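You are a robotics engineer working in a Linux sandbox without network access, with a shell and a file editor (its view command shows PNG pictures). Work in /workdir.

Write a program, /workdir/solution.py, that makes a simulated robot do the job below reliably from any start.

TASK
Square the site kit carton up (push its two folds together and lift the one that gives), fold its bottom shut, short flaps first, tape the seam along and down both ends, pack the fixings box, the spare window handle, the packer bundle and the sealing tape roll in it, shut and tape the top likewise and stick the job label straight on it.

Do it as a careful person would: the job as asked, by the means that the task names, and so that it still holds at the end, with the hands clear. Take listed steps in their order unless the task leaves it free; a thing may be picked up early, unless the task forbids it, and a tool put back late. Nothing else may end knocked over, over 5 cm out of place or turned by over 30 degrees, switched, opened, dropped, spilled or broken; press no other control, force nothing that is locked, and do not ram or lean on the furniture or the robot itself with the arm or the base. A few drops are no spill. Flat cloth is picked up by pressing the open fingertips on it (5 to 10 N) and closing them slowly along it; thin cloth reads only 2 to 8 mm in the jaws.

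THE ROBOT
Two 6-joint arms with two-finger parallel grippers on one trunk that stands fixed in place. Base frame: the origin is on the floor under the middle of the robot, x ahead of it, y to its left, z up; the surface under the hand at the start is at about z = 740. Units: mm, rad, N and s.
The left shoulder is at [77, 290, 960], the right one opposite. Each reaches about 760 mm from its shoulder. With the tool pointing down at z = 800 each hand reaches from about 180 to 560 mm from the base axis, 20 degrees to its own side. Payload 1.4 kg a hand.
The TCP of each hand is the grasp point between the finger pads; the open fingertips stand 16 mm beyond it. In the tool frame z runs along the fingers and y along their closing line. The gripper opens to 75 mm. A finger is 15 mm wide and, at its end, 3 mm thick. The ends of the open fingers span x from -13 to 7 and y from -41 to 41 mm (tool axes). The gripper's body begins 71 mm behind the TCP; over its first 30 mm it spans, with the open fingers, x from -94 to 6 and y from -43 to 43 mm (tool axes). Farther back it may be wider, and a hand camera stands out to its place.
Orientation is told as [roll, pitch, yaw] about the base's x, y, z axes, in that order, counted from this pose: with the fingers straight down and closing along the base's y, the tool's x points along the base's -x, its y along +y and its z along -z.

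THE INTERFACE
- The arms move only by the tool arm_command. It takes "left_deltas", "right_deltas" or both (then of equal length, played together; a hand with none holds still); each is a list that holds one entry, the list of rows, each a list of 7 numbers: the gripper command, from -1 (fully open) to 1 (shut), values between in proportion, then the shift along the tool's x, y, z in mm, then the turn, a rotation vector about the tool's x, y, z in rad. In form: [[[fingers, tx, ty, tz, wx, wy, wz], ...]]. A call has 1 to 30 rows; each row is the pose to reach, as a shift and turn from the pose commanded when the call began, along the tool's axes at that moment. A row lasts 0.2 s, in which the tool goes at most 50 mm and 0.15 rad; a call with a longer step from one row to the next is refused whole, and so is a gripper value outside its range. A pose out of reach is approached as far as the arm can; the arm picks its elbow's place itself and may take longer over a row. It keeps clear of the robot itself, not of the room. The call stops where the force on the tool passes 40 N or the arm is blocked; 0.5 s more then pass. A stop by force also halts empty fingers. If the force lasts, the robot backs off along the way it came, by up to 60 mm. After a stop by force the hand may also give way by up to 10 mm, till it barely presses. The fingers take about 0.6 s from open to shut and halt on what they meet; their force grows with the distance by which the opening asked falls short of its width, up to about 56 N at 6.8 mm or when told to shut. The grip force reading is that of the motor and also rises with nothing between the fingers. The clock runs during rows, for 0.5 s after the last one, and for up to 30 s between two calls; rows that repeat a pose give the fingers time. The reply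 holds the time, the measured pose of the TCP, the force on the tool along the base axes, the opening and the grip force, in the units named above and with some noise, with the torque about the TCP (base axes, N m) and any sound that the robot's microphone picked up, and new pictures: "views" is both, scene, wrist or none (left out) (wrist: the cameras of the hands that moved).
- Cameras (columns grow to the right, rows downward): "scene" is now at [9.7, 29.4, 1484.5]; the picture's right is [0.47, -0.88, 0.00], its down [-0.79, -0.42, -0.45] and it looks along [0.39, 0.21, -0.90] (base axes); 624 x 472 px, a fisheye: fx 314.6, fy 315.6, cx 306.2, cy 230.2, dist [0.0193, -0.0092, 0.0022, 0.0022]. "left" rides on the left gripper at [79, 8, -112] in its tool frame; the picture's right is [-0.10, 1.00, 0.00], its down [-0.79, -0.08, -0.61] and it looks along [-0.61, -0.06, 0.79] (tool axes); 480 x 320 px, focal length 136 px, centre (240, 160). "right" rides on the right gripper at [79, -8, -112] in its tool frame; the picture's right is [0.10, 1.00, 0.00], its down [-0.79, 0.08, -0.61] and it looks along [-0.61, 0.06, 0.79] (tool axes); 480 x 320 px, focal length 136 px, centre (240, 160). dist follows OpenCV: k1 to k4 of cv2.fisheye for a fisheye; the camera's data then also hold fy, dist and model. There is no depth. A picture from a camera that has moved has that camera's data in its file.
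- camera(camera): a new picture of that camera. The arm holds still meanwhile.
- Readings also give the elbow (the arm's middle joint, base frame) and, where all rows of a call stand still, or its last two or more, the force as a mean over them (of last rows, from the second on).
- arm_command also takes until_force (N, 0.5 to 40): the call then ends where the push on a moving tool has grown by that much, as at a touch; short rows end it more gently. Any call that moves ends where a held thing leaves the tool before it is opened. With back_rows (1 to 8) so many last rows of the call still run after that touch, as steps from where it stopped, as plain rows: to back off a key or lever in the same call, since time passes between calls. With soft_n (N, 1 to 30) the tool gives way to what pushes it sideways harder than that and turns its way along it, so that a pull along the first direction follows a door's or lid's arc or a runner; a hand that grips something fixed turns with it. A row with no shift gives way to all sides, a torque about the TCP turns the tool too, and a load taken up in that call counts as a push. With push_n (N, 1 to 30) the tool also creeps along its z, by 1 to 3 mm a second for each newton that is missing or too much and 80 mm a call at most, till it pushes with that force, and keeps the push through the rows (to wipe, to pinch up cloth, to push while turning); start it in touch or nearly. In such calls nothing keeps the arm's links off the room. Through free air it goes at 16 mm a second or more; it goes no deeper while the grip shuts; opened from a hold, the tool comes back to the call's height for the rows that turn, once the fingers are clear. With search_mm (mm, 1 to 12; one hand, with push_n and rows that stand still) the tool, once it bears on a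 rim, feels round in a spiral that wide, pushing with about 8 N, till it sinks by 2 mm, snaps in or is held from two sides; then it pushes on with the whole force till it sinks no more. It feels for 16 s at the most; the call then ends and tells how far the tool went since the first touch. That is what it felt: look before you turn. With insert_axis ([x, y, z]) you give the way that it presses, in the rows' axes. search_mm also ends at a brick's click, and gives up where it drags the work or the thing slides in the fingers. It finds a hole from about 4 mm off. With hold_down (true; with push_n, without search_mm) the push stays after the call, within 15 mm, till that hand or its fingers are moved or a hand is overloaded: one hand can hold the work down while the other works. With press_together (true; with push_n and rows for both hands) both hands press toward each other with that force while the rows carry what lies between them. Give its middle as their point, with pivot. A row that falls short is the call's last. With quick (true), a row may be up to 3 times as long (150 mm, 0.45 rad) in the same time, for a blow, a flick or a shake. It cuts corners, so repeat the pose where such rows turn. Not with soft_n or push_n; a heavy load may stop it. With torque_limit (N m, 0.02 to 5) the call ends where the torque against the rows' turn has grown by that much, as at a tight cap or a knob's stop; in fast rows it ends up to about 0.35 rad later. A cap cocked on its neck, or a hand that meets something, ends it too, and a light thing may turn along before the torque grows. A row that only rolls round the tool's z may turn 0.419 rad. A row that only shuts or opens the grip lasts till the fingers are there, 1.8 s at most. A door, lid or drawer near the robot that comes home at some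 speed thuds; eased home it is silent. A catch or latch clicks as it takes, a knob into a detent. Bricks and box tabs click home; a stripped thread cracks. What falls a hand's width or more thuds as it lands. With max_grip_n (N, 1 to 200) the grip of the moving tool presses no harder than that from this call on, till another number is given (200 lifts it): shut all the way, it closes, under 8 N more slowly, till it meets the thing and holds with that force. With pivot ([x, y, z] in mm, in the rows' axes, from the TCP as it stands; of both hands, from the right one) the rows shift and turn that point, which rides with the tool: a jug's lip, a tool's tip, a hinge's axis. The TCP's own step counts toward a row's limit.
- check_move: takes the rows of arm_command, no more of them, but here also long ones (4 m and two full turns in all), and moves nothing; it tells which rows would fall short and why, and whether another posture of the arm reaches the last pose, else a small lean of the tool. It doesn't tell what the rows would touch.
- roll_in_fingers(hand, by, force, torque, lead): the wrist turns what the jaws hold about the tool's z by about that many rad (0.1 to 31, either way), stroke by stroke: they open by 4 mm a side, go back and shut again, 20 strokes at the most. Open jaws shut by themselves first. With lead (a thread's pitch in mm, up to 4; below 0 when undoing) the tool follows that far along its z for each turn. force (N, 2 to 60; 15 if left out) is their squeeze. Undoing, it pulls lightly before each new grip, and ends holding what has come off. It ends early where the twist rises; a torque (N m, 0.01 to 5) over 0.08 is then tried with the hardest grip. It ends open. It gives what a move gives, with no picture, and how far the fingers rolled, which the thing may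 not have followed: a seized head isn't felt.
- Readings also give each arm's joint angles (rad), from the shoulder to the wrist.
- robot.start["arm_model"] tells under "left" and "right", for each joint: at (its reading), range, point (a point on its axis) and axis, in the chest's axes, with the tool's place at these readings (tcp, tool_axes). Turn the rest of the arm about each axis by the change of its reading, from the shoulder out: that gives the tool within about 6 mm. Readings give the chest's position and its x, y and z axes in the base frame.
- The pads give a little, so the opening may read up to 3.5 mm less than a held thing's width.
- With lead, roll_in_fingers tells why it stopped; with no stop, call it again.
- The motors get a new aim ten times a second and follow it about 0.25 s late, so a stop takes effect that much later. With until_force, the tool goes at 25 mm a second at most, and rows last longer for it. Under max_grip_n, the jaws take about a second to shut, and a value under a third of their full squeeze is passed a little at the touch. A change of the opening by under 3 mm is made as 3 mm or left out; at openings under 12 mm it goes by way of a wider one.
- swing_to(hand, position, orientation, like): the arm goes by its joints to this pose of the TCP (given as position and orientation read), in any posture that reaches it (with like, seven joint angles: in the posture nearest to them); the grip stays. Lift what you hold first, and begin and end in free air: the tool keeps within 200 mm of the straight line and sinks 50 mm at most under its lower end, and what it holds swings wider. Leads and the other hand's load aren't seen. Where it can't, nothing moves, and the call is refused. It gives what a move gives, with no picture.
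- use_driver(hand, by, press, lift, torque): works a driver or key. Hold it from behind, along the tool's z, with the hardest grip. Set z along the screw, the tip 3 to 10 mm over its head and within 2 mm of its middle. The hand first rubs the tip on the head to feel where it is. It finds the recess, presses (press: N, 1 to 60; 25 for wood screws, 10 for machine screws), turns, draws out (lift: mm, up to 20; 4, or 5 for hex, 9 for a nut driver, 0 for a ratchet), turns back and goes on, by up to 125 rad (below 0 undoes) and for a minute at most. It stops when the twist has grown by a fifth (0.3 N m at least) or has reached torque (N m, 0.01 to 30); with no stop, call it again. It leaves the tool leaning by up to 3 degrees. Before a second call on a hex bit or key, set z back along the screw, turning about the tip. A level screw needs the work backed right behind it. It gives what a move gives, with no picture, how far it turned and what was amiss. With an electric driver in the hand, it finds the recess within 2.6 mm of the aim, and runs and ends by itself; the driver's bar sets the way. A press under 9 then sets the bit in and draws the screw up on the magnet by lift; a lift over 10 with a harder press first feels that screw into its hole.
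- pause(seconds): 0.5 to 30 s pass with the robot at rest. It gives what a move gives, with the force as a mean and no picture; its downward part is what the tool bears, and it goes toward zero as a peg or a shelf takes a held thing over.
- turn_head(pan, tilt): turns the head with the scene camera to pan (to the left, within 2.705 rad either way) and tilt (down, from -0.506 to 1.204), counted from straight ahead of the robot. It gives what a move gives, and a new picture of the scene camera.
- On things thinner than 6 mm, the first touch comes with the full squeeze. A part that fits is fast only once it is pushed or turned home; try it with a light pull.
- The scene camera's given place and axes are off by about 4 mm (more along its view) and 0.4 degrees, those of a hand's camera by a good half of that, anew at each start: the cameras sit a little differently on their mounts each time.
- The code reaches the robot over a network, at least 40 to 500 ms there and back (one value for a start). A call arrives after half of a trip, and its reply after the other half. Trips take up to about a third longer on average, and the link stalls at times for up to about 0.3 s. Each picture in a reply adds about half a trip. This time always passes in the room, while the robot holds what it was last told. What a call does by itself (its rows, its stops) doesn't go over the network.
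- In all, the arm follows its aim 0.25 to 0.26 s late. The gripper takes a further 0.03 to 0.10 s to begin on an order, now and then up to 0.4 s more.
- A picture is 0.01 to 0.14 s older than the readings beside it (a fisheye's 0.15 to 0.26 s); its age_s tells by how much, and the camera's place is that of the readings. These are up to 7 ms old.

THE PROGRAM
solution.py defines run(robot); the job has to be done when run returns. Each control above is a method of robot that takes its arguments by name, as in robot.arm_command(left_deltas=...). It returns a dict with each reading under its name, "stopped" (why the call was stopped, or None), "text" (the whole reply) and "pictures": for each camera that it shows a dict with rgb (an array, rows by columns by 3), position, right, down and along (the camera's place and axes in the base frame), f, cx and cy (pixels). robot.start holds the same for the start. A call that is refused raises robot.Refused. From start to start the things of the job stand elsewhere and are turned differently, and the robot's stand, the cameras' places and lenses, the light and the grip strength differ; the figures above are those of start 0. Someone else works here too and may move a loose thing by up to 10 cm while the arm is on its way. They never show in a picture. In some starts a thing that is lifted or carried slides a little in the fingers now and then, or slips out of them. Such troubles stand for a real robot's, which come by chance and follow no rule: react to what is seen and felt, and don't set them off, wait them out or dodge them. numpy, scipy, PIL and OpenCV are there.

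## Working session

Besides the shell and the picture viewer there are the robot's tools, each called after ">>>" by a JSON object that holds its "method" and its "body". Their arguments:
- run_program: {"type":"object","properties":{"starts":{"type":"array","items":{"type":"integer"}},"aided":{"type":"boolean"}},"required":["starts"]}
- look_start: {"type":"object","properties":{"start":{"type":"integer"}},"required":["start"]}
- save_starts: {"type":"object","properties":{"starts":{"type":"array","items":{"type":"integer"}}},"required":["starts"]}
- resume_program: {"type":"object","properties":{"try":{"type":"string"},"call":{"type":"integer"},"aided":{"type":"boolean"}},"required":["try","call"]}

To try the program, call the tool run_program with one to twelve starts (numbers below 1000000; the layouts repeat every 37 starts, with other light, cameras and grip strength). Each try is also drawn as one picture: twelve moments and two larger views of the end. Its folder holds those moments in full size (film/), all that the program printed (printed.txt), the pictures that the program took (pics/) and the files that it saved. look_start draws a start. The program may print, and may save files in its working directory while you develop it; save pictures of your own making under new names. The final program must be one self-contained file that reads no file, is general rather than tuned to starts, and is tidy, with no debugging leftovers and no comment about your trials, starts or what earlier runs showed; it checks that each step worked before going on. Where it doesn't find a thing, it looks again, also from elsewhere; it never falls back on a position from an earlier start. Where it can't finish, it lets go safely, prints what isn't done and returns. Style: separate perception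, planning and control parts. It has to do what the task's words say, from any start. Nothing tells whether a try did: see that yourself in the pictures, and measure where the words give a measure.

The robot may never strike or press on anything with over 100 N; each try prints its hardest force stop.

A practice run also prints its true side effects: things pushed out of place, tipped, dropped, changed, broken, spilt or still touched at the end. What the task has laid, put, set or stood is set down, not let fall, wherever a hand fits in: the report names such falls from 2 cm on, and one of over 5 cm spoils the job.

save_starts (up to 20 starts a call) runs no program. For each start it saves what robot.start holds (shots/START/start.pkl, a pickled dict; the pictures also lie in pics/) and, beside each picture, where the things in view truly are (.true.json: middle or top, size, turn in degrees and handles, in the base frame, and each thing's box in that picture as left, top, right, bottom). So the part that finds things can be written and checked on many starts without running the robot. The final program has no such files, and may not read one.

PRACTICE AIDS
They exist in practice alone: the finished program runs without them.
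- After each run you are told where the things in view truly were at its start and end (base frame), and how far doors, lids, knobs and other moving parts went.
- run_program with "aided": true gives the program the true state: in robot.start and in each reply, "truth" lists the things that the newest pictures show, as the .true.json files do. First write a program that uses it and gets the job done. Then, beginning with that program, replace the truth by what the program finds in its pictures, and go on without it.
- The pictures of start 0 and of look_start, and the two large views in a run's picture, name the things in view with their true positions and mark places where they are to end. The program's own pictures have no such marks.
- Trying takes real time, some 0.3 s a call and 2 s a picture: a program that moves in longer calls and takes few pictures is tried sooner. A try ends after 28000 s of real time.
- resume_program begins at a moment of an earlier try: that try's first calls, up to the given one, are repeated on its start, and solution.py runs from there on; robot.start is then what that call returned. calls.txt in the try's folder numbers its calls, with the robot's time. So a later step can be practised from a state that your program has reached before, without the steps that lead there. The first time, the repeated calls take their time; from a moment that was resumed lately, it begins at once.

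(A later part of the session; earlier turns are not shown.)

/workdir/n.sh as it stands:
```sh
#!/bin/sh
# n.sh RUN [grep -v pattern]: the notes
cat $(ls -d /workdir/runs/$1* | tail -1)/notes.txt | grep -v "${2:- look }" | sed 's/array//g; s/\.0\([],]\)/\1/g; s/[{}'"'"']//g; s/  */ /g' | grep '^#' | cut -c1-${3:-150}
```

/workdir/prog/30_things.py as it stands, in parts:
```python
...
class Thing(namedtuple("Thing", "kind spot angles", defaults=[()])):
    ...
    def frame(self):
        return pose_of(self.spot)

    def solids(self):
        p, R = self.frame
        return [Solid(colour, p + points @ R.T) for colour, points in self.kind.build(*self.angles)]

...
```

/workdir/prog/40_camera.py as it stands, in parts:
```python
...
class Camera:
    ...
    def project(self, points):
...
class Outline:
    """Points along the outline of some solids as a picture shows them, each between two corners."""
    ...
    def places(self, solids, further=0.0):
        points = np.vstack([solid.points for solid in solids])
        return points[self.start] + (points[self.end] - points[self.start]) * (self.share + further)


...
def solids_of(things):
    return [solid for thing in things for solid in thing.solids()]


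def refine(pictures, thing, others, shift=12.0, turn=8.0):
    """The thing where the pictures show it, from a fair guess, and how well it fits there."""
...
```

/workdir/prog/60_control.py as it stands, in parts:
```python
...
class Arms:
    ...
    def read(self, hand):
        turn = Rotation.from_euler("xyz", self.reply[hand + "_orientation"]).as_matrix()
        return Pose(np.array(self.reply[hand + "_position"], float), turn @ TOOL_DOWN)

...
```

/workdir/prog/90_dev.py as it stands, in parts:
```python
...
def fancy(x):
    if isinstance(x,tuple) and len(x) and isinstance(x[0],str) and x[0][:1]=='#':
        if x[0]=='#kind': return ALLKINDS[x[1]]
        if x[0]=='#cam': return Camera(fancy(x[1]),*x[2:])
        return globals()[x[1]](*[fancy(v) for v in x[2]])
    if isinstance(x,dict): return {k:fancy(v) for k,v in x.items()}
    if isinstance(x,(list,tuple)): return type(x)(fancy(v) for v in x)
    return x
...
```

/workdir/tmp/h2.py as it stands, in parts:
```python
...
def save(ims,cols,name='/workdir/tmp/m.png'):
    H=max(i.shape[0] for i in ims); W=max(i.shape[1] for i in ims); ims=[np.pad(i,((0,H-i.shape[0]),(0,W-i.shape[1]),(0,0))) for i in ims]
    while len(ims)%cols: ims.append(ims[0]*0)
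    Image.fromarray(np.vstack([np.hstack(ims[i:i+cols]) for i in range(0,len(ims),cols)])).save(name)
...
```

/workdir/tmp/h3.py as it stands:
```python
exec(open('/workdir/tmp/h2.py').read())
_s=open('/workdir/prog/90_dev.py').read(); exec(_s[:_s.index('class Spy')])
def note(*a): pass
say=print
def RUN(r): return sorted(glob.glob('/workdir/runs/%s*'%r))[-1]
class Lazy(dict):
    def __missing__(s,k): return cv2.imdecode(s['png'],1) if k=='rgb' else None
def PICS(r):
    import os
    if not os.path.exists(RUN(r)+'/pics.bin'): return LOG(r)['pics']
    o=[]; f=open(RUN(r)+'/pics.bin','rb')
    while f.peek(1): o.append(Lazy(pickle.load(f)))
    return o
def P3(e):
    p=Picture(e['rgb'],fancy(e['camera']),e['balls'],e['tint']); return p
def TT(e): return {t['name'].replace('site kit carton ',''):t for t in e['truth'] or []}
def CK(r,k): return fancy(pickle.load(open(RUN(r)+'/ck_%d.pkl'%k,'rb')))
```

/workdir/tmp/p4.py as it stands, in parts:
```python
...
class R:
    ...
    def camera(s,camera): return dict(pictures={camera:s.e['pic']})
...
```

View /workdir/tmp/m.png

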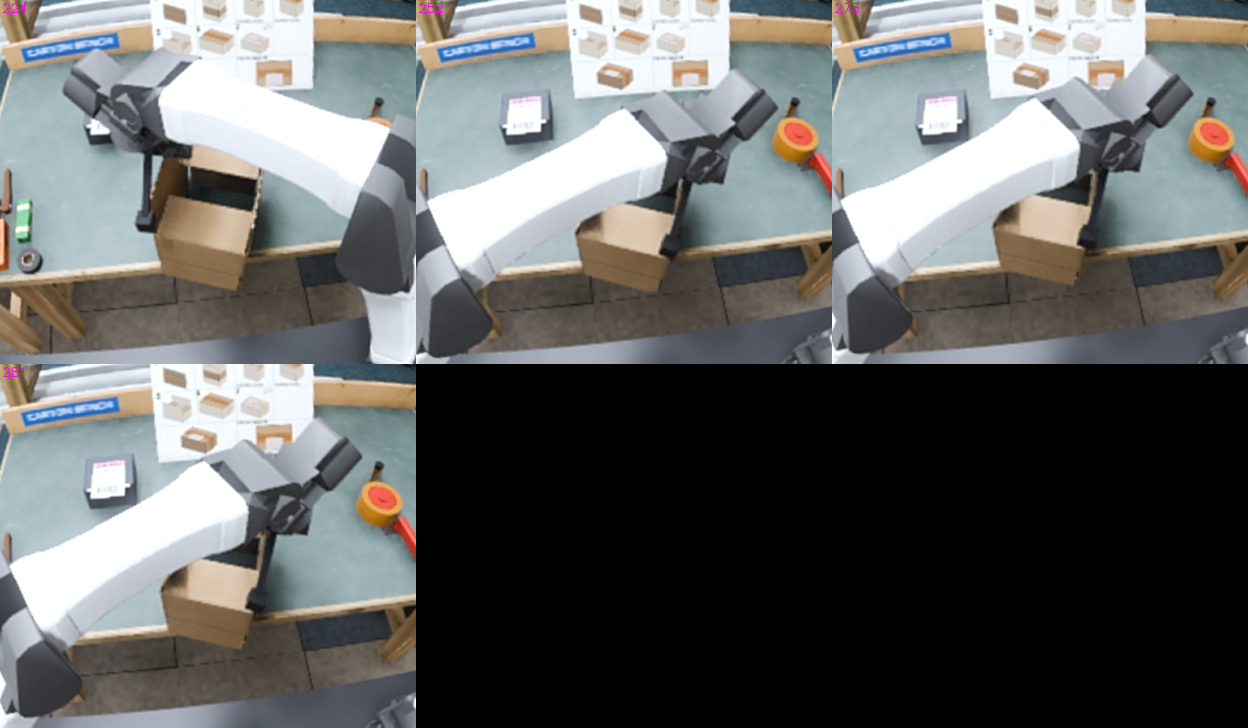

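```bash
cd /workdir && cat prog/40_camera.py
```

```text
# --------------------------------------------------------------------------------------
# Perception
# --------------------------------------------------------------------------------------

class Camera:
    """A pinhole or fisheye camera at a place in the base frame."""

    def __init__(self, pose, focal, centre, distortion=None):
        self.pose, self.focal, self.centre = pose, np.array(focal, float), np.array(centre, float)
        self.distortion = distortion

    @classmethod
    def of(cls, picture):
        axes = np.array([picture["right"], picture["down"], picture["along"]], float).T
        u, _, v = np.linalg.svd(axes)
        return cls(Pose(np.array(picture["position"], float), u @ v),
                   (picture["f"], picture.get("fy", picture["f"])), (picture["cx"], picture["cy"]),
                   tuple(picture["dist"]) if picture.get("model") == "fisheye" else None)

    def at(self, pose):
        return Camera(pose, self.focal, self.centre, self.distortion)

    def project(self, points):
        local = (points - self.pose.p) @ self.pose.R
        if not self.distortion:
            return local[..., :2] / np.maximum(local[..., 2:], 1e-3) * self.focal + self.centre
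        r = np.maximum(np.linalg.norm(local[..., :2], axis=-1, keepdims=True), 1e-9)
        angle = np.arctan2(r, local[..., 2:])
        bent = angle * np.polyval([*self.distortion[::-1], 1.0], angle ** 2)
        return local[..., :2] * bent / r * self.focal + self.centre


def ramp(value, low, high):
    return (value - low) / (high - low)


def least(*values):
    return functools.reduce(np.minimum, values)


def sample(image, pixels):
    flat = np.clip(pixels, -1e4, 1e4).astype(np.float32).reshape(-1, pixels.shape[-2], 2)
    values = cv2.remap(image, flat, None, cv2.INTER_LINEAR, borderMode=cv2.BORDER_REPLICATE)
    return values.reshape(pixels.shape[:-1] + image.shape[2:])


def level_grid(xs, ys, z):
    x, y = np.meshgrid(xs, ys, indexing="ij")
    return np.stack([x, y, np.full(x.shape, z)], axis=-1)


class Picture:
    """A picture, its camera, the balls that stand for the arms, and how well each pixel
    matches each of the colours that things have, judged against the bench's own green."""

    def __init__(self, rgb, camera, arms, tint=None):
        self.rgb = cv2.GaussianBlur(np.asarray(rgb, np.float32), (0, 0), 0.6)
        self.camera, self.arms = camera, arms
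        self.tint = self.bench_tint(tint)
        r, g, b = np.moveaxis(self.rgb / self.tint, 2, 0)
        self.light = (r + g + b) / 3
        dim = np.clip(self.light, 0.25, 1.0)
        warm, purple = (r - b) / (0.4 + 0.6 * dim), (r + b - 2 * g) / dim
        self.colours = {  # 0 or less where it is not that colour, 1 or more where it surely is
            "warm": ramp(warm, 0.05, 0.19),
            "red": ramp((r - g) / (0.4 + 0.6 * dim), 0.25, 0.5),
            "green": least(ramp(-purple * dim, 0.05, 0.22), ramp(g - r, -0.02, 0.03)),
            "dark": least(ramp(6 * purple - self.light - 2 * warm, -0.68, -0.33),
                          ramp(warm, 0.25, 0.15), ramp(self.light, 1.15, 1.02)),
            "white": least(ramp(self.light, 0.92, 1.12), ramp(purple, 0.005, 0.055),
                           ramp(warm - purple, 0.15, 0.08)),
            "bench": least(ramp(np.abs(warm), 0.15, 0.06), ramp(np.abs(purple), 0.11, 0.04),
                           ramp(self.light, 0.3, 0.45))}

    def bench_tint(self, otherwise):
        """The commonest greenish colour where the bench is."""
        points = level_grid(np.arange(300, 760, 8), np.arange(-760, 400, 8), TABLE).reshape(-1, 3)
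        points = points[self.shows(points)]
        if len(points) > 100:
            seen = sample(self.rgb, self.camera.project(points)) + 1
            hue = np.log(seen[:, [0, 2]] / seen[:, 1:2])
            likely = (hue[:, 0] < 0.04) & (hue.sum(1) < -0.02) & (hue[:, 0] > -0.3) & (seen[:, 1] > 60)
            if likely.sum() > 100:
                seen, hue = seen[likely], hue[likely]
                tried = hue[::len(hue) // 100]
                common = tried[(cdist(tried, hue) < 0.025).sum(1).argmax()]
                return np.median(seen[np.linalg.norm(hue - common, axis=1) < 0.04], axis=0)
        return np.median(self.rgb, axis=(0, 1)) + 1 if otherwise is None else otherwise

    def shows(self, points):
        """Which points are in the picture and not behind an arm."""
        pixels = self.camera.project(points)
        inside = np.all((pixels > 3) & (pixels < np.array(self.rgb.shape[1::-1]) - 4), axis=-1)
        rays, centres = points - self.camera.pose.p, self.arms[:, :3] - self.camera.pose.p
        far = np.linalg.norm(rays, axis=-1, keepdims=True)
        along = np.clip((rays / far) @ centres.T, 0, far)
        squared = (centres ** 2).sum(1) - along * (2 * (rays / far) @ centres.T - along)
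        return inside & np.all(squared > (self.arms[:, 3] + 6) ** 2, axis=-1)


class Outline:
    """Points along the outline of some solids as a picture shows them, each between two corners."""

    def __init__(self, picture, solids, others=()):
        eye = picture.camera.pose.p
        points = np.vstack([solid.points for solid in solids])
        towards = -UP if eye[2] > points[:, 2].max() + 40 else unit(points.mean(0) - eye)
        axes = tool_axes(towards, np.array([0.6, 0.7, 0.4]))

        def flat(places):
            local = (places - eye) @ axes
            return (local[:, :2] / np.maximum(local[:, 2:], 1.0)).astype(np.float32)

        shapes = list(solids) + [s for s in others if np.all((s.points - eye) @ towards > 10)]
        hulls = [cv2.convexHull(flat(s.points), returnPoints=False)[:, 0] for s in shapes]
        firsts = np.cumsum([0] + [len(solid.points) for solid in solids])
        rows = []
        for k, (solid, hull) in enumerate(zip(solids, hulls)):
            for i, j in zip(hull + firsts[k], np.roll(hull, -1) + firsts[k]):
                seen = np.linalg.norm(cross(unit(points[i] - eye), unit(points[j] - eye)))
                count = int(seen * picture.camera.focal[0] / 2.5 + 0.7)
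                rows += [(k, i, j, (n + 0.5) / count) for n in range(count)]
        rows = np.array(rows).reshape(-1, 4)
        self.solid, self.start, self.end = rows[:, :3].T.astype(int)
        self.share = rows[:, 3:]
        places = self.places(solids)
        keep = picture.shows(places)
        pixel, on_edge = 1 / picture.camera.focal[0], flat(places)
        normals = outward(flat(points[self.end]) - flat(points[self.start]))
        far = [np.linalg.norm(s.points.mean(0) - eye) for s in shapes]
        for k, (shape, hull) in enumerate(zip(shapes, hulls)):
            alike = np.array([s.colour == shape.colour or (s.colour != "white" if k < len(solids) else
                                                         s.colour == "bench" or far[k] < far[n])
                              for n, s in enumerate(solids)])
            polygon = flat(shape.points)[hull]
            hidden = (within(polygon, on_edge, -pixel if k < len(solids) else 2 * pixel)
                      | within(polygon, on_edge + 2 * pixel * normals, pixel / 2))
            keep &= ~(alike[self.solid] & (self.solid != k) & hidden)
        self.solid, self.start, self.end, self.share = (
            part[keep] for part in (self.solid, self.start, self.end, self.share))

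    def places(self, solids, further=0.0):
        points = np.vstack([solid.points for solid in solids])
        return points[self.start] + (points[self.end] - points[self.start]) * (self.share + further)


def outward(edges):
    return edges[:, ::-1] * (1, -1) / np.maximum(np.linalg.norm(edges, axis=1)[:, None], 1e-9)


def within(polygon, points, margin):
    normals = outward(np.roll(polygon, -1, axis=0) - polygon)
    return np.all(points @ normals.T - (polygon * normals).sum(1) < margin, axis=1)


def find_edges(picture, outline, solids, camera, reach):
    """For each point of an outline: the outward normal, the pixel along it where the solid's
    colour ends, and whether it clearly does."""
    pixels = camera.project(outline.places(solids))
    normals = outward(camera.project(outline.places(solids, 0.01)) - pixels)
    steps = np.arange(-reach - 4, reach + 4.1, 0.5)
    lines = pixels[:, None] + normals[:, None] * steps[:, None]
    match = np.zeros(lines.shape[:2], np.float32)
    for k in set(outline.solid):
        mine = outline.solid == k
        match[mine] = sample(picture.colours[solids[k].colour], lines[mine])
    kernel = np.array([[1, 1, 1, 1, 1, 0.5, 0, -0.5, -1, -1, -1, -1, -1]], np.float32) / 5.5
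    fall = cv2.filter2D(np.clip(match, 0, 1), -1, kernel)
    best = (fall - 0.35 * (steps / (reach + 2)) ** 2)[:, 8:-8].argmax(axis=1) + 8
    change = np.gradient(sample(picture.rgb, lines), axis=1)
    change = (change ** 2).sum(axis=2) + 8 * ((change - change.mean(2, keepdims=True)) ** 2).sum(axis=2)
    steep, offset = change * np.maximum(-np.gradient(match, axis=1), 0) + 1e-9, steps[best]
    for _ in range(2):
        weights = steep * (np.abs(steps - offset[:, None]) < 2.1)
        offset = weights @ steps / weights.sum(1)
    return normals, pixels + normals * offset[:, None], fall[np.arange(len(best)), best] > 0.35


Fit = namedtuple("Fit", "values support points")


def fit_outlines(views, guess, spread, reaches):
    """Adjusts values, which are known to about `spread`, until outlines lie on their edges.

    Each view is a picture, a function from the values to its camera and the solids, and the
    other solids about. The support is the share of outline points that end up on an edge.
    """
    guess, spread = np.array(guess, float), np.array(spread, float)
    values, misses, clear = guess.copy(), np.zeros(0), np.zeros(0, bool)
    for reach in reaches:
        slopes, misses, clear = [], [], []
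        for picture, scene, others in views:
            camera, solids = scene(values)
            picture.camera = camera
            outline = Outline(picture, solids, others)
            if not len(outline.solid):
                continue
            normals, edges, found = find_edges(picture, outline, solids, camera, reach)
            offsets = []
            for change in (0, *np.diag(spread / 100)):
                camera, solids = scene(values + change)
                offsets.append(((camera.project(outline.places(solids)) - edges) * normals).sum(1))
            slopes.append((np.array(offsets[1:]) - offsets[0]).T * 100)
            misses.append(offsets[0])
            clear.append(found)
        if not misses:
            return Fit(guess, 0.0, 0)
        slopes, misses, clear = np.vstack(slopes), np.hstack(misses), np.hstack(clear)
        step = np.zeros(len(values))
        for scale in np.geomspace(reach, max(reach / 5, 0.8), 5):
            weights = clear / (1 + ((misses + slopes @ step) / scale) ** 2) ** 2 / (4 + scale ** 2)
            step = np.linalg.solve((slopes.T * weights) @ slopes + np.eye(len(step)),
                                   (guess - values) / spread - (slopes.T * weights) @ misses)
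        values, misses = values + step * spread, misses + slopes @ step
    return Fit(values, float(np.mean(clear & (np.abs(misses) < 1.6))), len(misses))


def solids_of(things):
    return [solid for thing in things for solid in thing.solids()]


def refine(pictures, thing, others, shift=12.0, turn=8.0):
    """The thing where the pictures show it, from a fair guess, and how well it fits there."""
    def changed(values):
        return Thing(thing.kind, Spot(*values[:3]), tuple(values[3:]))

    def scene(camera):
        return lambda values: (camera, changed(values).solids())

    fold = 2.5 if thing.kind is not LYING else 0.1 if thing.angles[0] < 5 else 8.0
    fit = fit_outlines([(p, scene(p.camera), solids_of(others)) for p in pictures],
                       [*thing.spot, *thing.angles],
                       [shift, shift, 1e-3 if thing.kind.yaws == ROUND else turn] + [fold] * len(thing.angles),
                       (9, 6, 4, 3, 3) if pictures[0].camera.distortion else (15, 9, 6, 4, 3))
    return changed(fit.values), fit


CELL = 4.0


def cast(solids, eye, z, origin, size):
    """Masks, by colour, of the shadows that solids throw from the eye onto a level grid."""
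    masks = {}
    for colour, points in solids:
        shadow = eye[:2] + (points[:, :2] - eye[:2]) * (z - eye[2]) / (points[:, 2:] - eye[2])
        hull = cv2.convexHull(np.round((shadow - origin)[:, ::-1] * 16 / CELL).astype(np.int32))
        for mask in masks.values():
            cv2.fillConvexPoly(mask, hull, 0.0, shift=4)
        cv2.fillConvexPoly(masks.setdefault(colour, np.zeros(size, np.float32)), hull, 1.0, shift=4)
    return masks


def search(picture, thing, others, bench, radius, yaws):
    """The likeliest place of a thing within a radius: its colours, with the bench around them."""
    eye = picture.camera.pose.p
    points = np.vstack([solid.points for solid in thing.solids()])
    z, here = points[:, 2].mean(), np.array(thing.spot[:2])
    half = int((1.25 * np.linalg.norm(points[:, :2] - here, axis=1).max() + 30) / CELL)
    steps = np.arange(-half - int(radius / CELL), half + int(radius / CELL) + 1) * CELL
    grid = level_grid(here[0] + steps, here[1] + steps, z)
    taken = sum(cast(solids_of(others), eye, z, grid[0, 0, :2], grid.shape[:2]).values(),
                np.zeros(grid.shape[:2], np.float32))
    known = picture.shows(grid) & (cv2.dilate(taken, np.ones((3, 3))) == 0)
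    pixels = picture.camera.project(grid)

    def seen(colour, otherwise):
        match = np.clip(sample(picture.colours[colour], pixels), 0, 1)
        return np.where(known, match, otherwise).astype(np.float32)

    inside = {colour: seen(colour, 0.25) for colour, _ in thing.solids()}
    around = seen("bench", 0.6)
    off_bench = overhang(bench, grid[half:-half, half:-half]) > 0
    best = (-1.0, None)
    for yaw in yaws:
        turned = thing.moved(thing.spot._replace(yaw=yaw))
        masks = cast(turned.solids(), eye, z, here - half * CELL, (2 * half + 1,) * 2)
        whole = sum(masks.values())
        ring = cv2.dilate(whole, np.ones((7, 7))) - cv2.dilate(whole, np.ones((3, 3)))
        score = cv2.matchTemplate(around, ring / ring.sum(), cv2.TM_CCORR)
        for colour, mask in masks.items():
            score += 1.5 * cv2.matchTemplate(inside[colour], mask / whole.sum(), cv2.TM_CCORR)
        score[off_bench] = 0
        cell = np.array(np.unravel_index(score.argmax(), score.shape))
        if score.max() > best[0]:
            best = score.max(), Spot(*(here + (cell - int(radius / CELL)) * CELL), yaw)
    return thing.moved(best[1]), best[0] / 2.5


def find_bench(picture):
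    """The bench by its front and left rim; its known size also sets the head camera right."""
    grid = level_grid(np.arange(100, 1100, CELL), np.arange(-900, 760, CELL), TABLE)
    green = sample(picture.colours["bench"], picture.camera.project(grid)) > 0.5
    _, regions = cv2.connectedComponents(cv2.morphologyEx(green.astype(np.uint8), cv2.MORPH_OPEN,
                                                          np.ones((4, 4))), connectivity=4)
    ahead = regions[np.abs(grid[..., 1]) < 250]
    top = grid[regions == np.bincount(ahead[ahead > 0], minlength=2).argmax()]
    front, left = np.percentile(top[:, 0], 1) - 5, np.percentile(top[:, 1], 99) + 8
    camera = picture.camera

    def scene(values):
        eye = Pose(camera.pose.p + values[3] * UP, rotation([*values[4:], 0]) @ camera.pose.R)
        return camera.at(eye), Thing(BENCH, Spot(*values[:3])).solids()

    guess = [front + BENCH_DEPTH / 2, left - BENCH_WIDTH / 2, 0, 0, 0, 0]
    fit = fit_outlines([(picture, scene, [])], guess, [20, 20, 3, 7, 0.008, 0.008], (12, 8, 5, 3, 3))
    picture.camera = scene(fit.values)[0]
    return Thing(BENCH, Spot(*fit.values[:3])), fit


def fit_hand(hand, sightings, things):
    """A hand's calibration from its pictures of known things.

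    A sighting is a picture, the joint readings and the camera's pose on the tool.
    """
    def scene(camera, q, on_tool, solids):
        def seen(values):
            calibration = Calibration.of(values)
            eye = compose(compose(calibration.tool(hand, q), on_tool), calibration.mount)
            return camera.at(eye), solids
        return seen

    views = [(picture, scene(picture.camera, q, on_tool, thing.solids()),
              solids_of(other for other in things if other is not thing and other.kind is not BENCH))
             for picture, q, on_tool in sightings for thing in things if thing.kind is not LEAFLET]
    fit = fit_outlines(views, np.zeros(15), Calibration.SPREAD, (22, 16, 10, 6, 4, 3))
    return Calibration.of(fit.values), fit


def slots_favour(picture, flat):
    """How much darker the flat carton is where its slots should be than where they would be
    if it lay the other way round."""
    def darkest(x):
        places = np.array([[point(flat.frame, x + dx, side * y, 8) for dx in range(-12, 13, 2)]
                           for side in (-1, 1) for y in range(55, 116, 4)])
        light = sample(picture.light, picture.camera.project(places))[picture.shows(places).all(1)]
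        return np.mean(np.median(light, axis=1) - light.min(axis=1)) if len(light) else 0.0

    return darkest(WIDTH - LENGTH / 2) - darkest(LENGTH / 2)


def turned_round(flat):
    return flat.moved(Spot(*point(flat.frame, WIDTH, 0, 0)[:2], wrap(flat.spot.yaw + 180)))


def fits(fit):
    return fit.points >= 12 and fit.support >= 0.5


def cover(picture, thing):
    """How much more of the area within a thing's outline has its colours than has not."""
    steps, z = np.arange(-100, 100) * CELL, TABLE + 100
    grid = level_grid(thing.spot.x + steps, thing.spot.y + steps, z)
    masks = cast(thing.solids(), picture.camera.pose.p, z, grid[0, 0, :2], grid.shape[:2])
    known, pixels = picture.shows(grid), picture.camera.project(grid)
    return sum(np.sum(mask * known * (2 * np.clip(sample(picture.colours[colour], pixels), 0, 1) - 1))
               for colour, mask in masks.items())


def lid_evidence(picture, thing):
    """For a carton whose top should be one flat face: 1 if no part of that is dark, else -1."""
    if thing.kind is not ON_END and not (thing.angles[2:] and min(thing.angles) > 80):
        return 0
    walls = thing.boxes()[0]
    shares = level_grid(np.linspace(-0.85, 0.85, 15), np.linspace(-0.8, 0.8, 11), 1.0).reshape(-1, 3)
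    red = sample(picture.rgb, picture.camera.project(walls.centre + shares * walls.half @ walls.axes.T))[:, 0]
    return 1 if np.percentile(red, 8) > 0.8 * np.median(red) else -1


def find(picture, guesses, others, bench, radius, any_way=False):
    """The guess that the picture bears out best, moved by up to a radius, and its support."""
    found = [Choice(0.0, None)]
    for thing in guesses:
        yaws = thing.kind.yaws if any_way else thing.spot.yaw + np.arange(-40, 41, 8)
        score = 1.0
        for reach in (radius, 40) if radius > 200 else (radius,) if radius else ():
            thing, score = search(picture, thing, others, bench, reach, yaws)
        thing, fit = refine([picture], thing, others)
        note('find',thing.kind.name,radius,np.array(thing.spot),np.array(thing.angles),score,fit.support,fit.points,lid_evidence(picture,thing))
        if fits(fit) and score > 0.45:
            found.append(Choice(fit.support + 0.12 * lid_evidence(picture, thing), thing))
    least = max(choice.merit for choice in found) - 0.15
    return max((choice for choice in found if choice.merit >= least),
               key=lambda choice: cover(picture, choice.option) if choice.option else 0)


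def tape_share(picture, carton):
    """The share of the seam, and of the strip down the near end, that has the tape's deeper orange."""
    def share(places):
        rows = np.array([[point(rim(carton), x, y, z) for y in (-10, 10, -48, 48)] for x, z in places])
        rgb = sample(picture.rgb / picture.tint, picture.camera.project(rows))
        paleness = rgb[..., 2] / (rgb[..., 0] + 1e-3)
        return np.mean(paleness[:, :2].max(1) < 0.92 * paleness[:, 2:].mean(1))

    return share((x, CARD) for x in range(-100, 101, 10)), share((-TO_END, z) for z in range(-26, -13, 3))


def find_label(picture, frame):
    """Where a label lies that should lie in a level frame, and how well it fits there."""
    height = frame.p[2] - TABLE
    kind = rigid("label", EITHER_END, cuboid("white", (-LABEL_LENGTH / 2, LABEL_LENGTH / 2),
                                             (-LABEL_WIDTH / 2, LABEL_WIDTH / 2), (height, height + 0.5)))
    return refine([picture], Thing(kind, spot_of(frame)), [], 15.0, 12.0)
```

```bash
cd /workdir && ./n.sh 077_start192 'follow\|bend' 130 | awk -F'[# ]' '$2>=560 && $2<=571' | grep "fixi" | sed 's/(leaf[^)]*), //'; ./n.sh 077_start208 'follow\|bend' 130 | awk -F'[# ]' '$2>=490 && $2<=496' | grep "fixi" | sed 's/(leaf[^)]*), //'; cat tmp/h2.py | head -30; sed -n '/^FIXINGS/,/^$/p;/^def rigid/,/^$/p' prog/30_things.py; python3 - <<'E'
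exec(open('/workdir/tmp/h3.py').read())
ims=[]
for r,n in (('077_start192',560),('077_start208',490),('077_start185',500)):
    e=[e for e in PICS(r) if e['n']>=n and e['cam']=='scene'][0]; T=fancy(e['things']); p=P3(e)
    t=T.get('fixings box'); c=p.camera.project(t.frame.p).astype(int); print(r,e['n'],t.spot)
    f,fit=refine([p],t,[o for k,o in T.items() if k!='fixings box']); print(f.spot,fit[1:])
    S=5; x0,y0=c-(36,36)
    for im in (e['rgb'],np.dstack([np.clip(p.colours['warm'],0,1)*255]*3).astype(np.uint8)):
        im=cv2.resize(np.ascontiguousarray(im[y0:y0+72,x0:x0+72]),None,fx=S/1.3,fy=S/1.3,interpolation=cv2.INTER_CUBIC)
        o=Outline(p,f.solids(),solids_of([o for k,o in T.items() if k!='fixings box']))
        for u in p.camera.project(o.places(f.solids())): cv2.circle(im,tuple(((u-(x0,y0)+.5)*S/1.3).astype(int)),1,(0,0,255),-1)
        ims.append(im)
save(ims,6)
E
```

```text
#565 find fixings box 130 [375.9 383.3 5.8] [] 0.73396724 0.44 48 0
#565 look [(cart, [419, 2, -18]), (labe, [663, 35, 3]), (fixi, [375, 379, 7]), (pack, [501, 393, 6]), (sea
#566 find fixings box 130 [375.9 383.3 5.8] [] 0.7335693 0.44 48 0
#566 look [(cart, [419, 2, -18]), (labe, [663, 34, 3]), (fixi, [375, 379, 7]), (pack, [501, 393, 6]), (sea
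#567 find fixings box 0 [377.3 383.5 7. ] [] 1.00 0.44 48 0
#567 find fixings box 130 [375.9 383.3 5.8] [] 0.73293287 0.44 48 0
#567 find fixings box 660 [377. 383.5 5.9] [] 0.7386406 0.44 48 0
#569 find fixings box 660 [374.9 384.7 5.9] [] 0.73956287 0.44 48 0
#571 find fixings box 660 [375. 381.3 5.7] [] 0.73215216 0.43 46 0
#571 TROUBLE the fixings box is not seen
#491 find fixings box 130 [329.9 342.4 3.5] [] 0.74210167 0.43 46 0
#491 look [(cart, [368, -1, -20]), (labe, [624, 30, -9]), (fixi, [326, 338, 4]), (wind, [464, 351, -1]), 
#492 find fixings box 0 [329.3 342.2 4.1] [] 1.00 0.43 47 0
#492 find fixings box 130 [329.9 342.4 3.5] [] 0.7417309 0.43 46 0
#492 find fixings box 660 [329.3 342.3 3.5] [] 0.743543 0.43 47 0
#494 find fixings box 660 [328.1 343.2 3.5] [] 0.73936296 0.40 47 0
#496 find fixings box 660 [330.2 340.9 3.6] [] 0.734692 0.41 46 0
#496 TROUBLE the fixings box is not seen
import pickle, sys, glob, json, time
from PIL import Image
for f in sorted(glob.glob('/workdir/prog/[0-8]*.py')): exec(compile(open(f).read(),f,'exec'))
np.set_printoptions(precision=2, suppress=True, linewidth=160)
def LOG(r): return pickle.load(open(sorted(glob.glob('/workdir/runs/%s*'%r))[-1]+'/log.pkl','rb'))
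def save(ims,cols,name='/workdir/tmp/m.png'):
    H=max(i.shape[0] for i in ims); W=max(i.shape[1] for i in ims); ims=[np.pad(i,((0,H-i.shape[0]),(0,W-i.shape[1]),(0,0))) for i in ims]
    while len(ims)%cols: ims.append(ims[0]*0)
    Image.fromarray(np.vstack([np.hstack(ims[i:i+cols]) for i in range(0,len(ims),cols)])).save(name)
def text(im,s,y=12): cv2.putText(im,s,(2,y),0,.42,(255,0,255),1); return im
def rect(pic,c,yaw,z,w,h,mm=0.5,cam=None,grid=20):
    cam=cam or Camera.of(pic); u,v=np.meshgrid(np.arange(-w/2,w/2,mm),-np.arange(-h/2,h/2,mm))
    P=np.array([c[0],c[1],z])+u[...,None]*heading(yaw)+v[...,None]*heading(yaw+90); uv=cam.project(P).astype(np.float32)
    im=cv2.remap(pic['rgb'],uv[...,0],uv[...,1],cv2.INTER_CUBIC)
    if grid:
        for x in np.arange(-400,401,grid):
            for y in np.arange(-400,401,grid): cv2.circle(im,(int((x+w/2)/mm),int((h/2-y)/mm)),1 if x or y else 2,(0,0,255),-1)
    return im
def TR(e): return {t['name'].replace('site kit carton ',''):t for t in e['truth']}
def balls_of(last):
    B=[]
    for h in SIDE:
        R=Rotation.from_euler('xyz',last[h+'_orientation']).as_matrix()@TOOL_DOWN
        B.append(arm_balls(h,inverse(h,Pose(np.array(last[h+'_position']),R)),hand_balls(last[h+'_opening'])))
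    return np.vstack(B)
def PIC(e):
    cam=Camera.of(e['pic']); B=balls_of(e['last']); B=B[np.linalg.norm(B[:,:3]-cam.pose.p,axis=1)>B[:,3]+40]
    return Picture(e['pic']['rgb'],cam,B)
KINDS={'fixings box':FIXINGS,'spare window handle':HANDLE,'packer bundle':BUNDLE,'sealing tape roll':ROLL,'red tape gun':GUN,'job label':FEEDER,'leaflet':LEAFLET}
def true_things(T):
def rigid(name, yaws, *solids):
    return Kind(name, lambda: solids, yaws)

FIXINGS = rigid("fixings box", EITHER_END, cuboid("warm", (-55, 55), (-25, 25), (0, 32)))
HANDLE = rigid("window handle", ANY_WAY,
               cuboid("warm", (-71, -7), (10, 20), (0, 18)),
               cuboid("warm", (-46, -31), (-6, 10), (2, 16)),
               prism("warm", [(-48, -5), (-47, -19), (60, -11), (71, -5), (58, 1)], 0, 18))
BUNDLE = rigid("packer bundle", EITHER_END, cuboid("green", (-50, 50), (-14.5, 14.5), (0, 24)))
ROLL = rigid("sealing tape roll", ROUND, drum("dark", 0, 0, 27, (0, 20)))
CONTENTS = (FIXINGS, HANDLE, BUNDLE, ROLL)
GUN = rigid("tape gun", ANY_WAY,
            cuboid("red", (-153, -28), (-28, -5), (14, 44)),
            drum("warm", 31.5, 7, 55, (5, 55)),
            drum("dark", 141.5, -50.5, 12, (4, 56)))
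FEEDER = rigid("label feeder", ANY_WAY,
               cuboid("dark", (-23, 84), (-59, 59), (0, FEEDER_HEIGHT - 1)),
               cuboid("white", (-LABEL_LENGTH / 2, LABEL_LENGTH / 2),
                      (-LABEL_WIDTH / 2, LABEL_WIDTH / 2), (FEEDER_HEIGHT - 1, FEEDER_HEIGHT)))
LEAFLET = rigid("leaflet", FACING,
                cuboid("white", (-96, 96), (-210, 210), (0, 3)),
                Solid("white", np.array([(x + thick, y, z) for x, z in ((-96, 0), (40, 265))
                                         for y in (-210, 210) for thick in (0, 4)], float)))
BENCH_DEPTH, BENCH_WIDTH = 691.0, 1329.0
BENCH = rigid("bench", FACING, cuboid("bench", (-BENCH_DEPTH / 2, BENCH_DEPTH / 2),
                                   (-BENCH_WIDTH / 2, BENCH_WIDTH / 2), (-0.1, 0)))

077_start192 565 Spot(x=np.float64(375.0), y=np.float64(379.0), yaw=7.0395167186013525)
Spot(x=np.float64(377.2923838095989), y=np.float64(383.468683828894), yaw=np.float64(6.913228281145368)) (0.4375, 48)
077_start208 491 Spot(x=np.float64(326.0), y=np.float64(338.0), yaw=4.06505117707799)
Spot(x=np.float64(329.31552551094575), y=np.float64(342.25586211475616), yaw=np.float64(4.1159320802711585)) (0.425531914893617, 47)Traceback (most recent call last):
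  File "<stdin>", line 5, in <module>
AttributeError: 'NoneType' object has no attribute 'frame'
```

View /workdir/tmp/m.png

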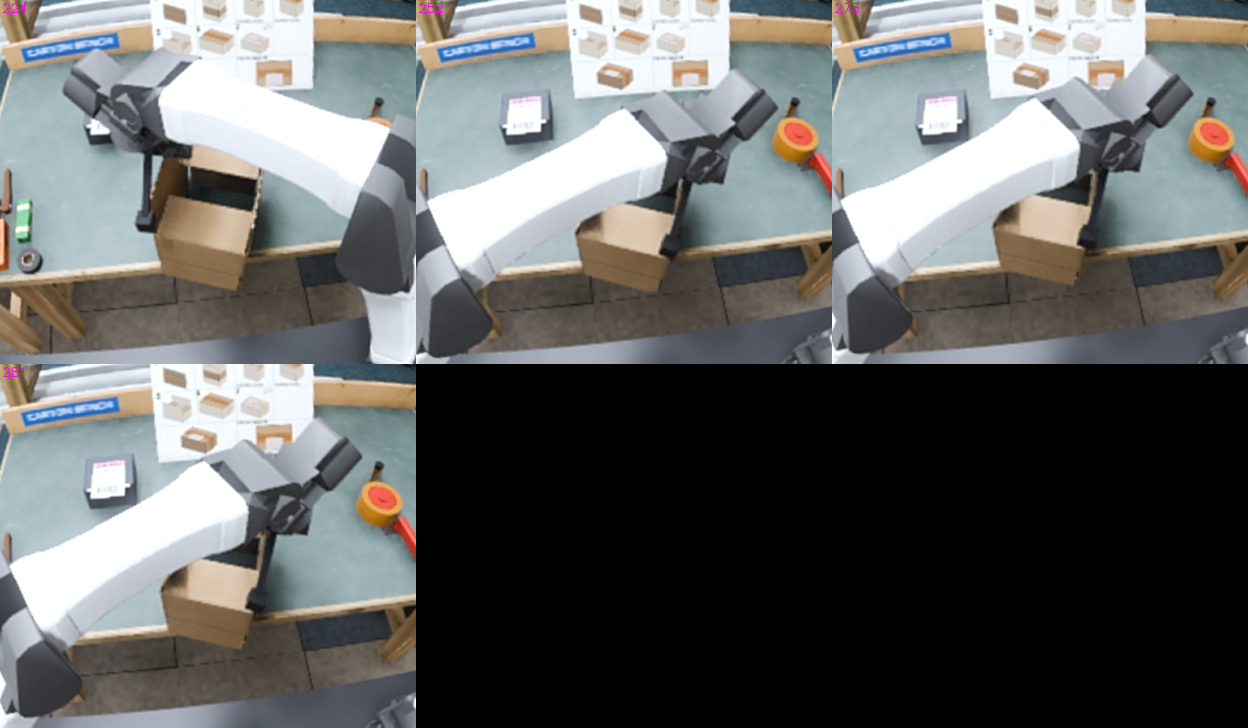

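```bash
cd /workdir && cat > tmp/z.py <<'E'
exec(open('/workdir/tmp/h3.py').read())
def zoom(e,name,R=36,S=4,thing=None):
    T=fancy(e['things']); p=P3(e); t=thing or T[name]; c=p.camera.project(t.frame.p).astype(int); O=[o for k,o in T.items() if k!=name]
    f,fit=refine([p],t,O); print(e['n'],np.array(t.spot),np.array(f.spot),fit[1:]); x0,y0=np.maximum(c-R,0); ims=[]
    for k,im in enumerate((e['rgb'],np.dstack([np.clip(p.colours[t.solids()[0].colour],0,1)*255]*3).astype(np.uint8))):
        im=cv2.resize(np.ascontiguousarray(im[y0:y0+2*R,x0:x0+2*R]),None,fx=S,fy=S,interpolation=cv2.INTER_CUBIC)
        o=Outline(p,f.solids(),solids_of(O))
        for u in p.camera.project(o.places(f.solids())): cv2.circle(im,tuple(((u-(x0,y0)+.5)*S).astype(int)),1,(0,0,255),-1)
        ims.append(im)
    return ims
E
python3 - <<'E'
exec(open('/workdir/tmp/z.py').read())
ims=[]
for r,n in (('077_start192',560),('077_start208',490)):
    ims+=zoom([e for e in PICS(r) if e['n']>=n and e['cam']=='scene'][0],'fixings box')
save(ims,4)
E
```

```text
565 [375. 379.   7.] [377.3 383.5   6.9] (0.4375, 48)
491 [326.  338.    4.1] [329.3 342.3   4.1] (0.425531914893617, 47)
```

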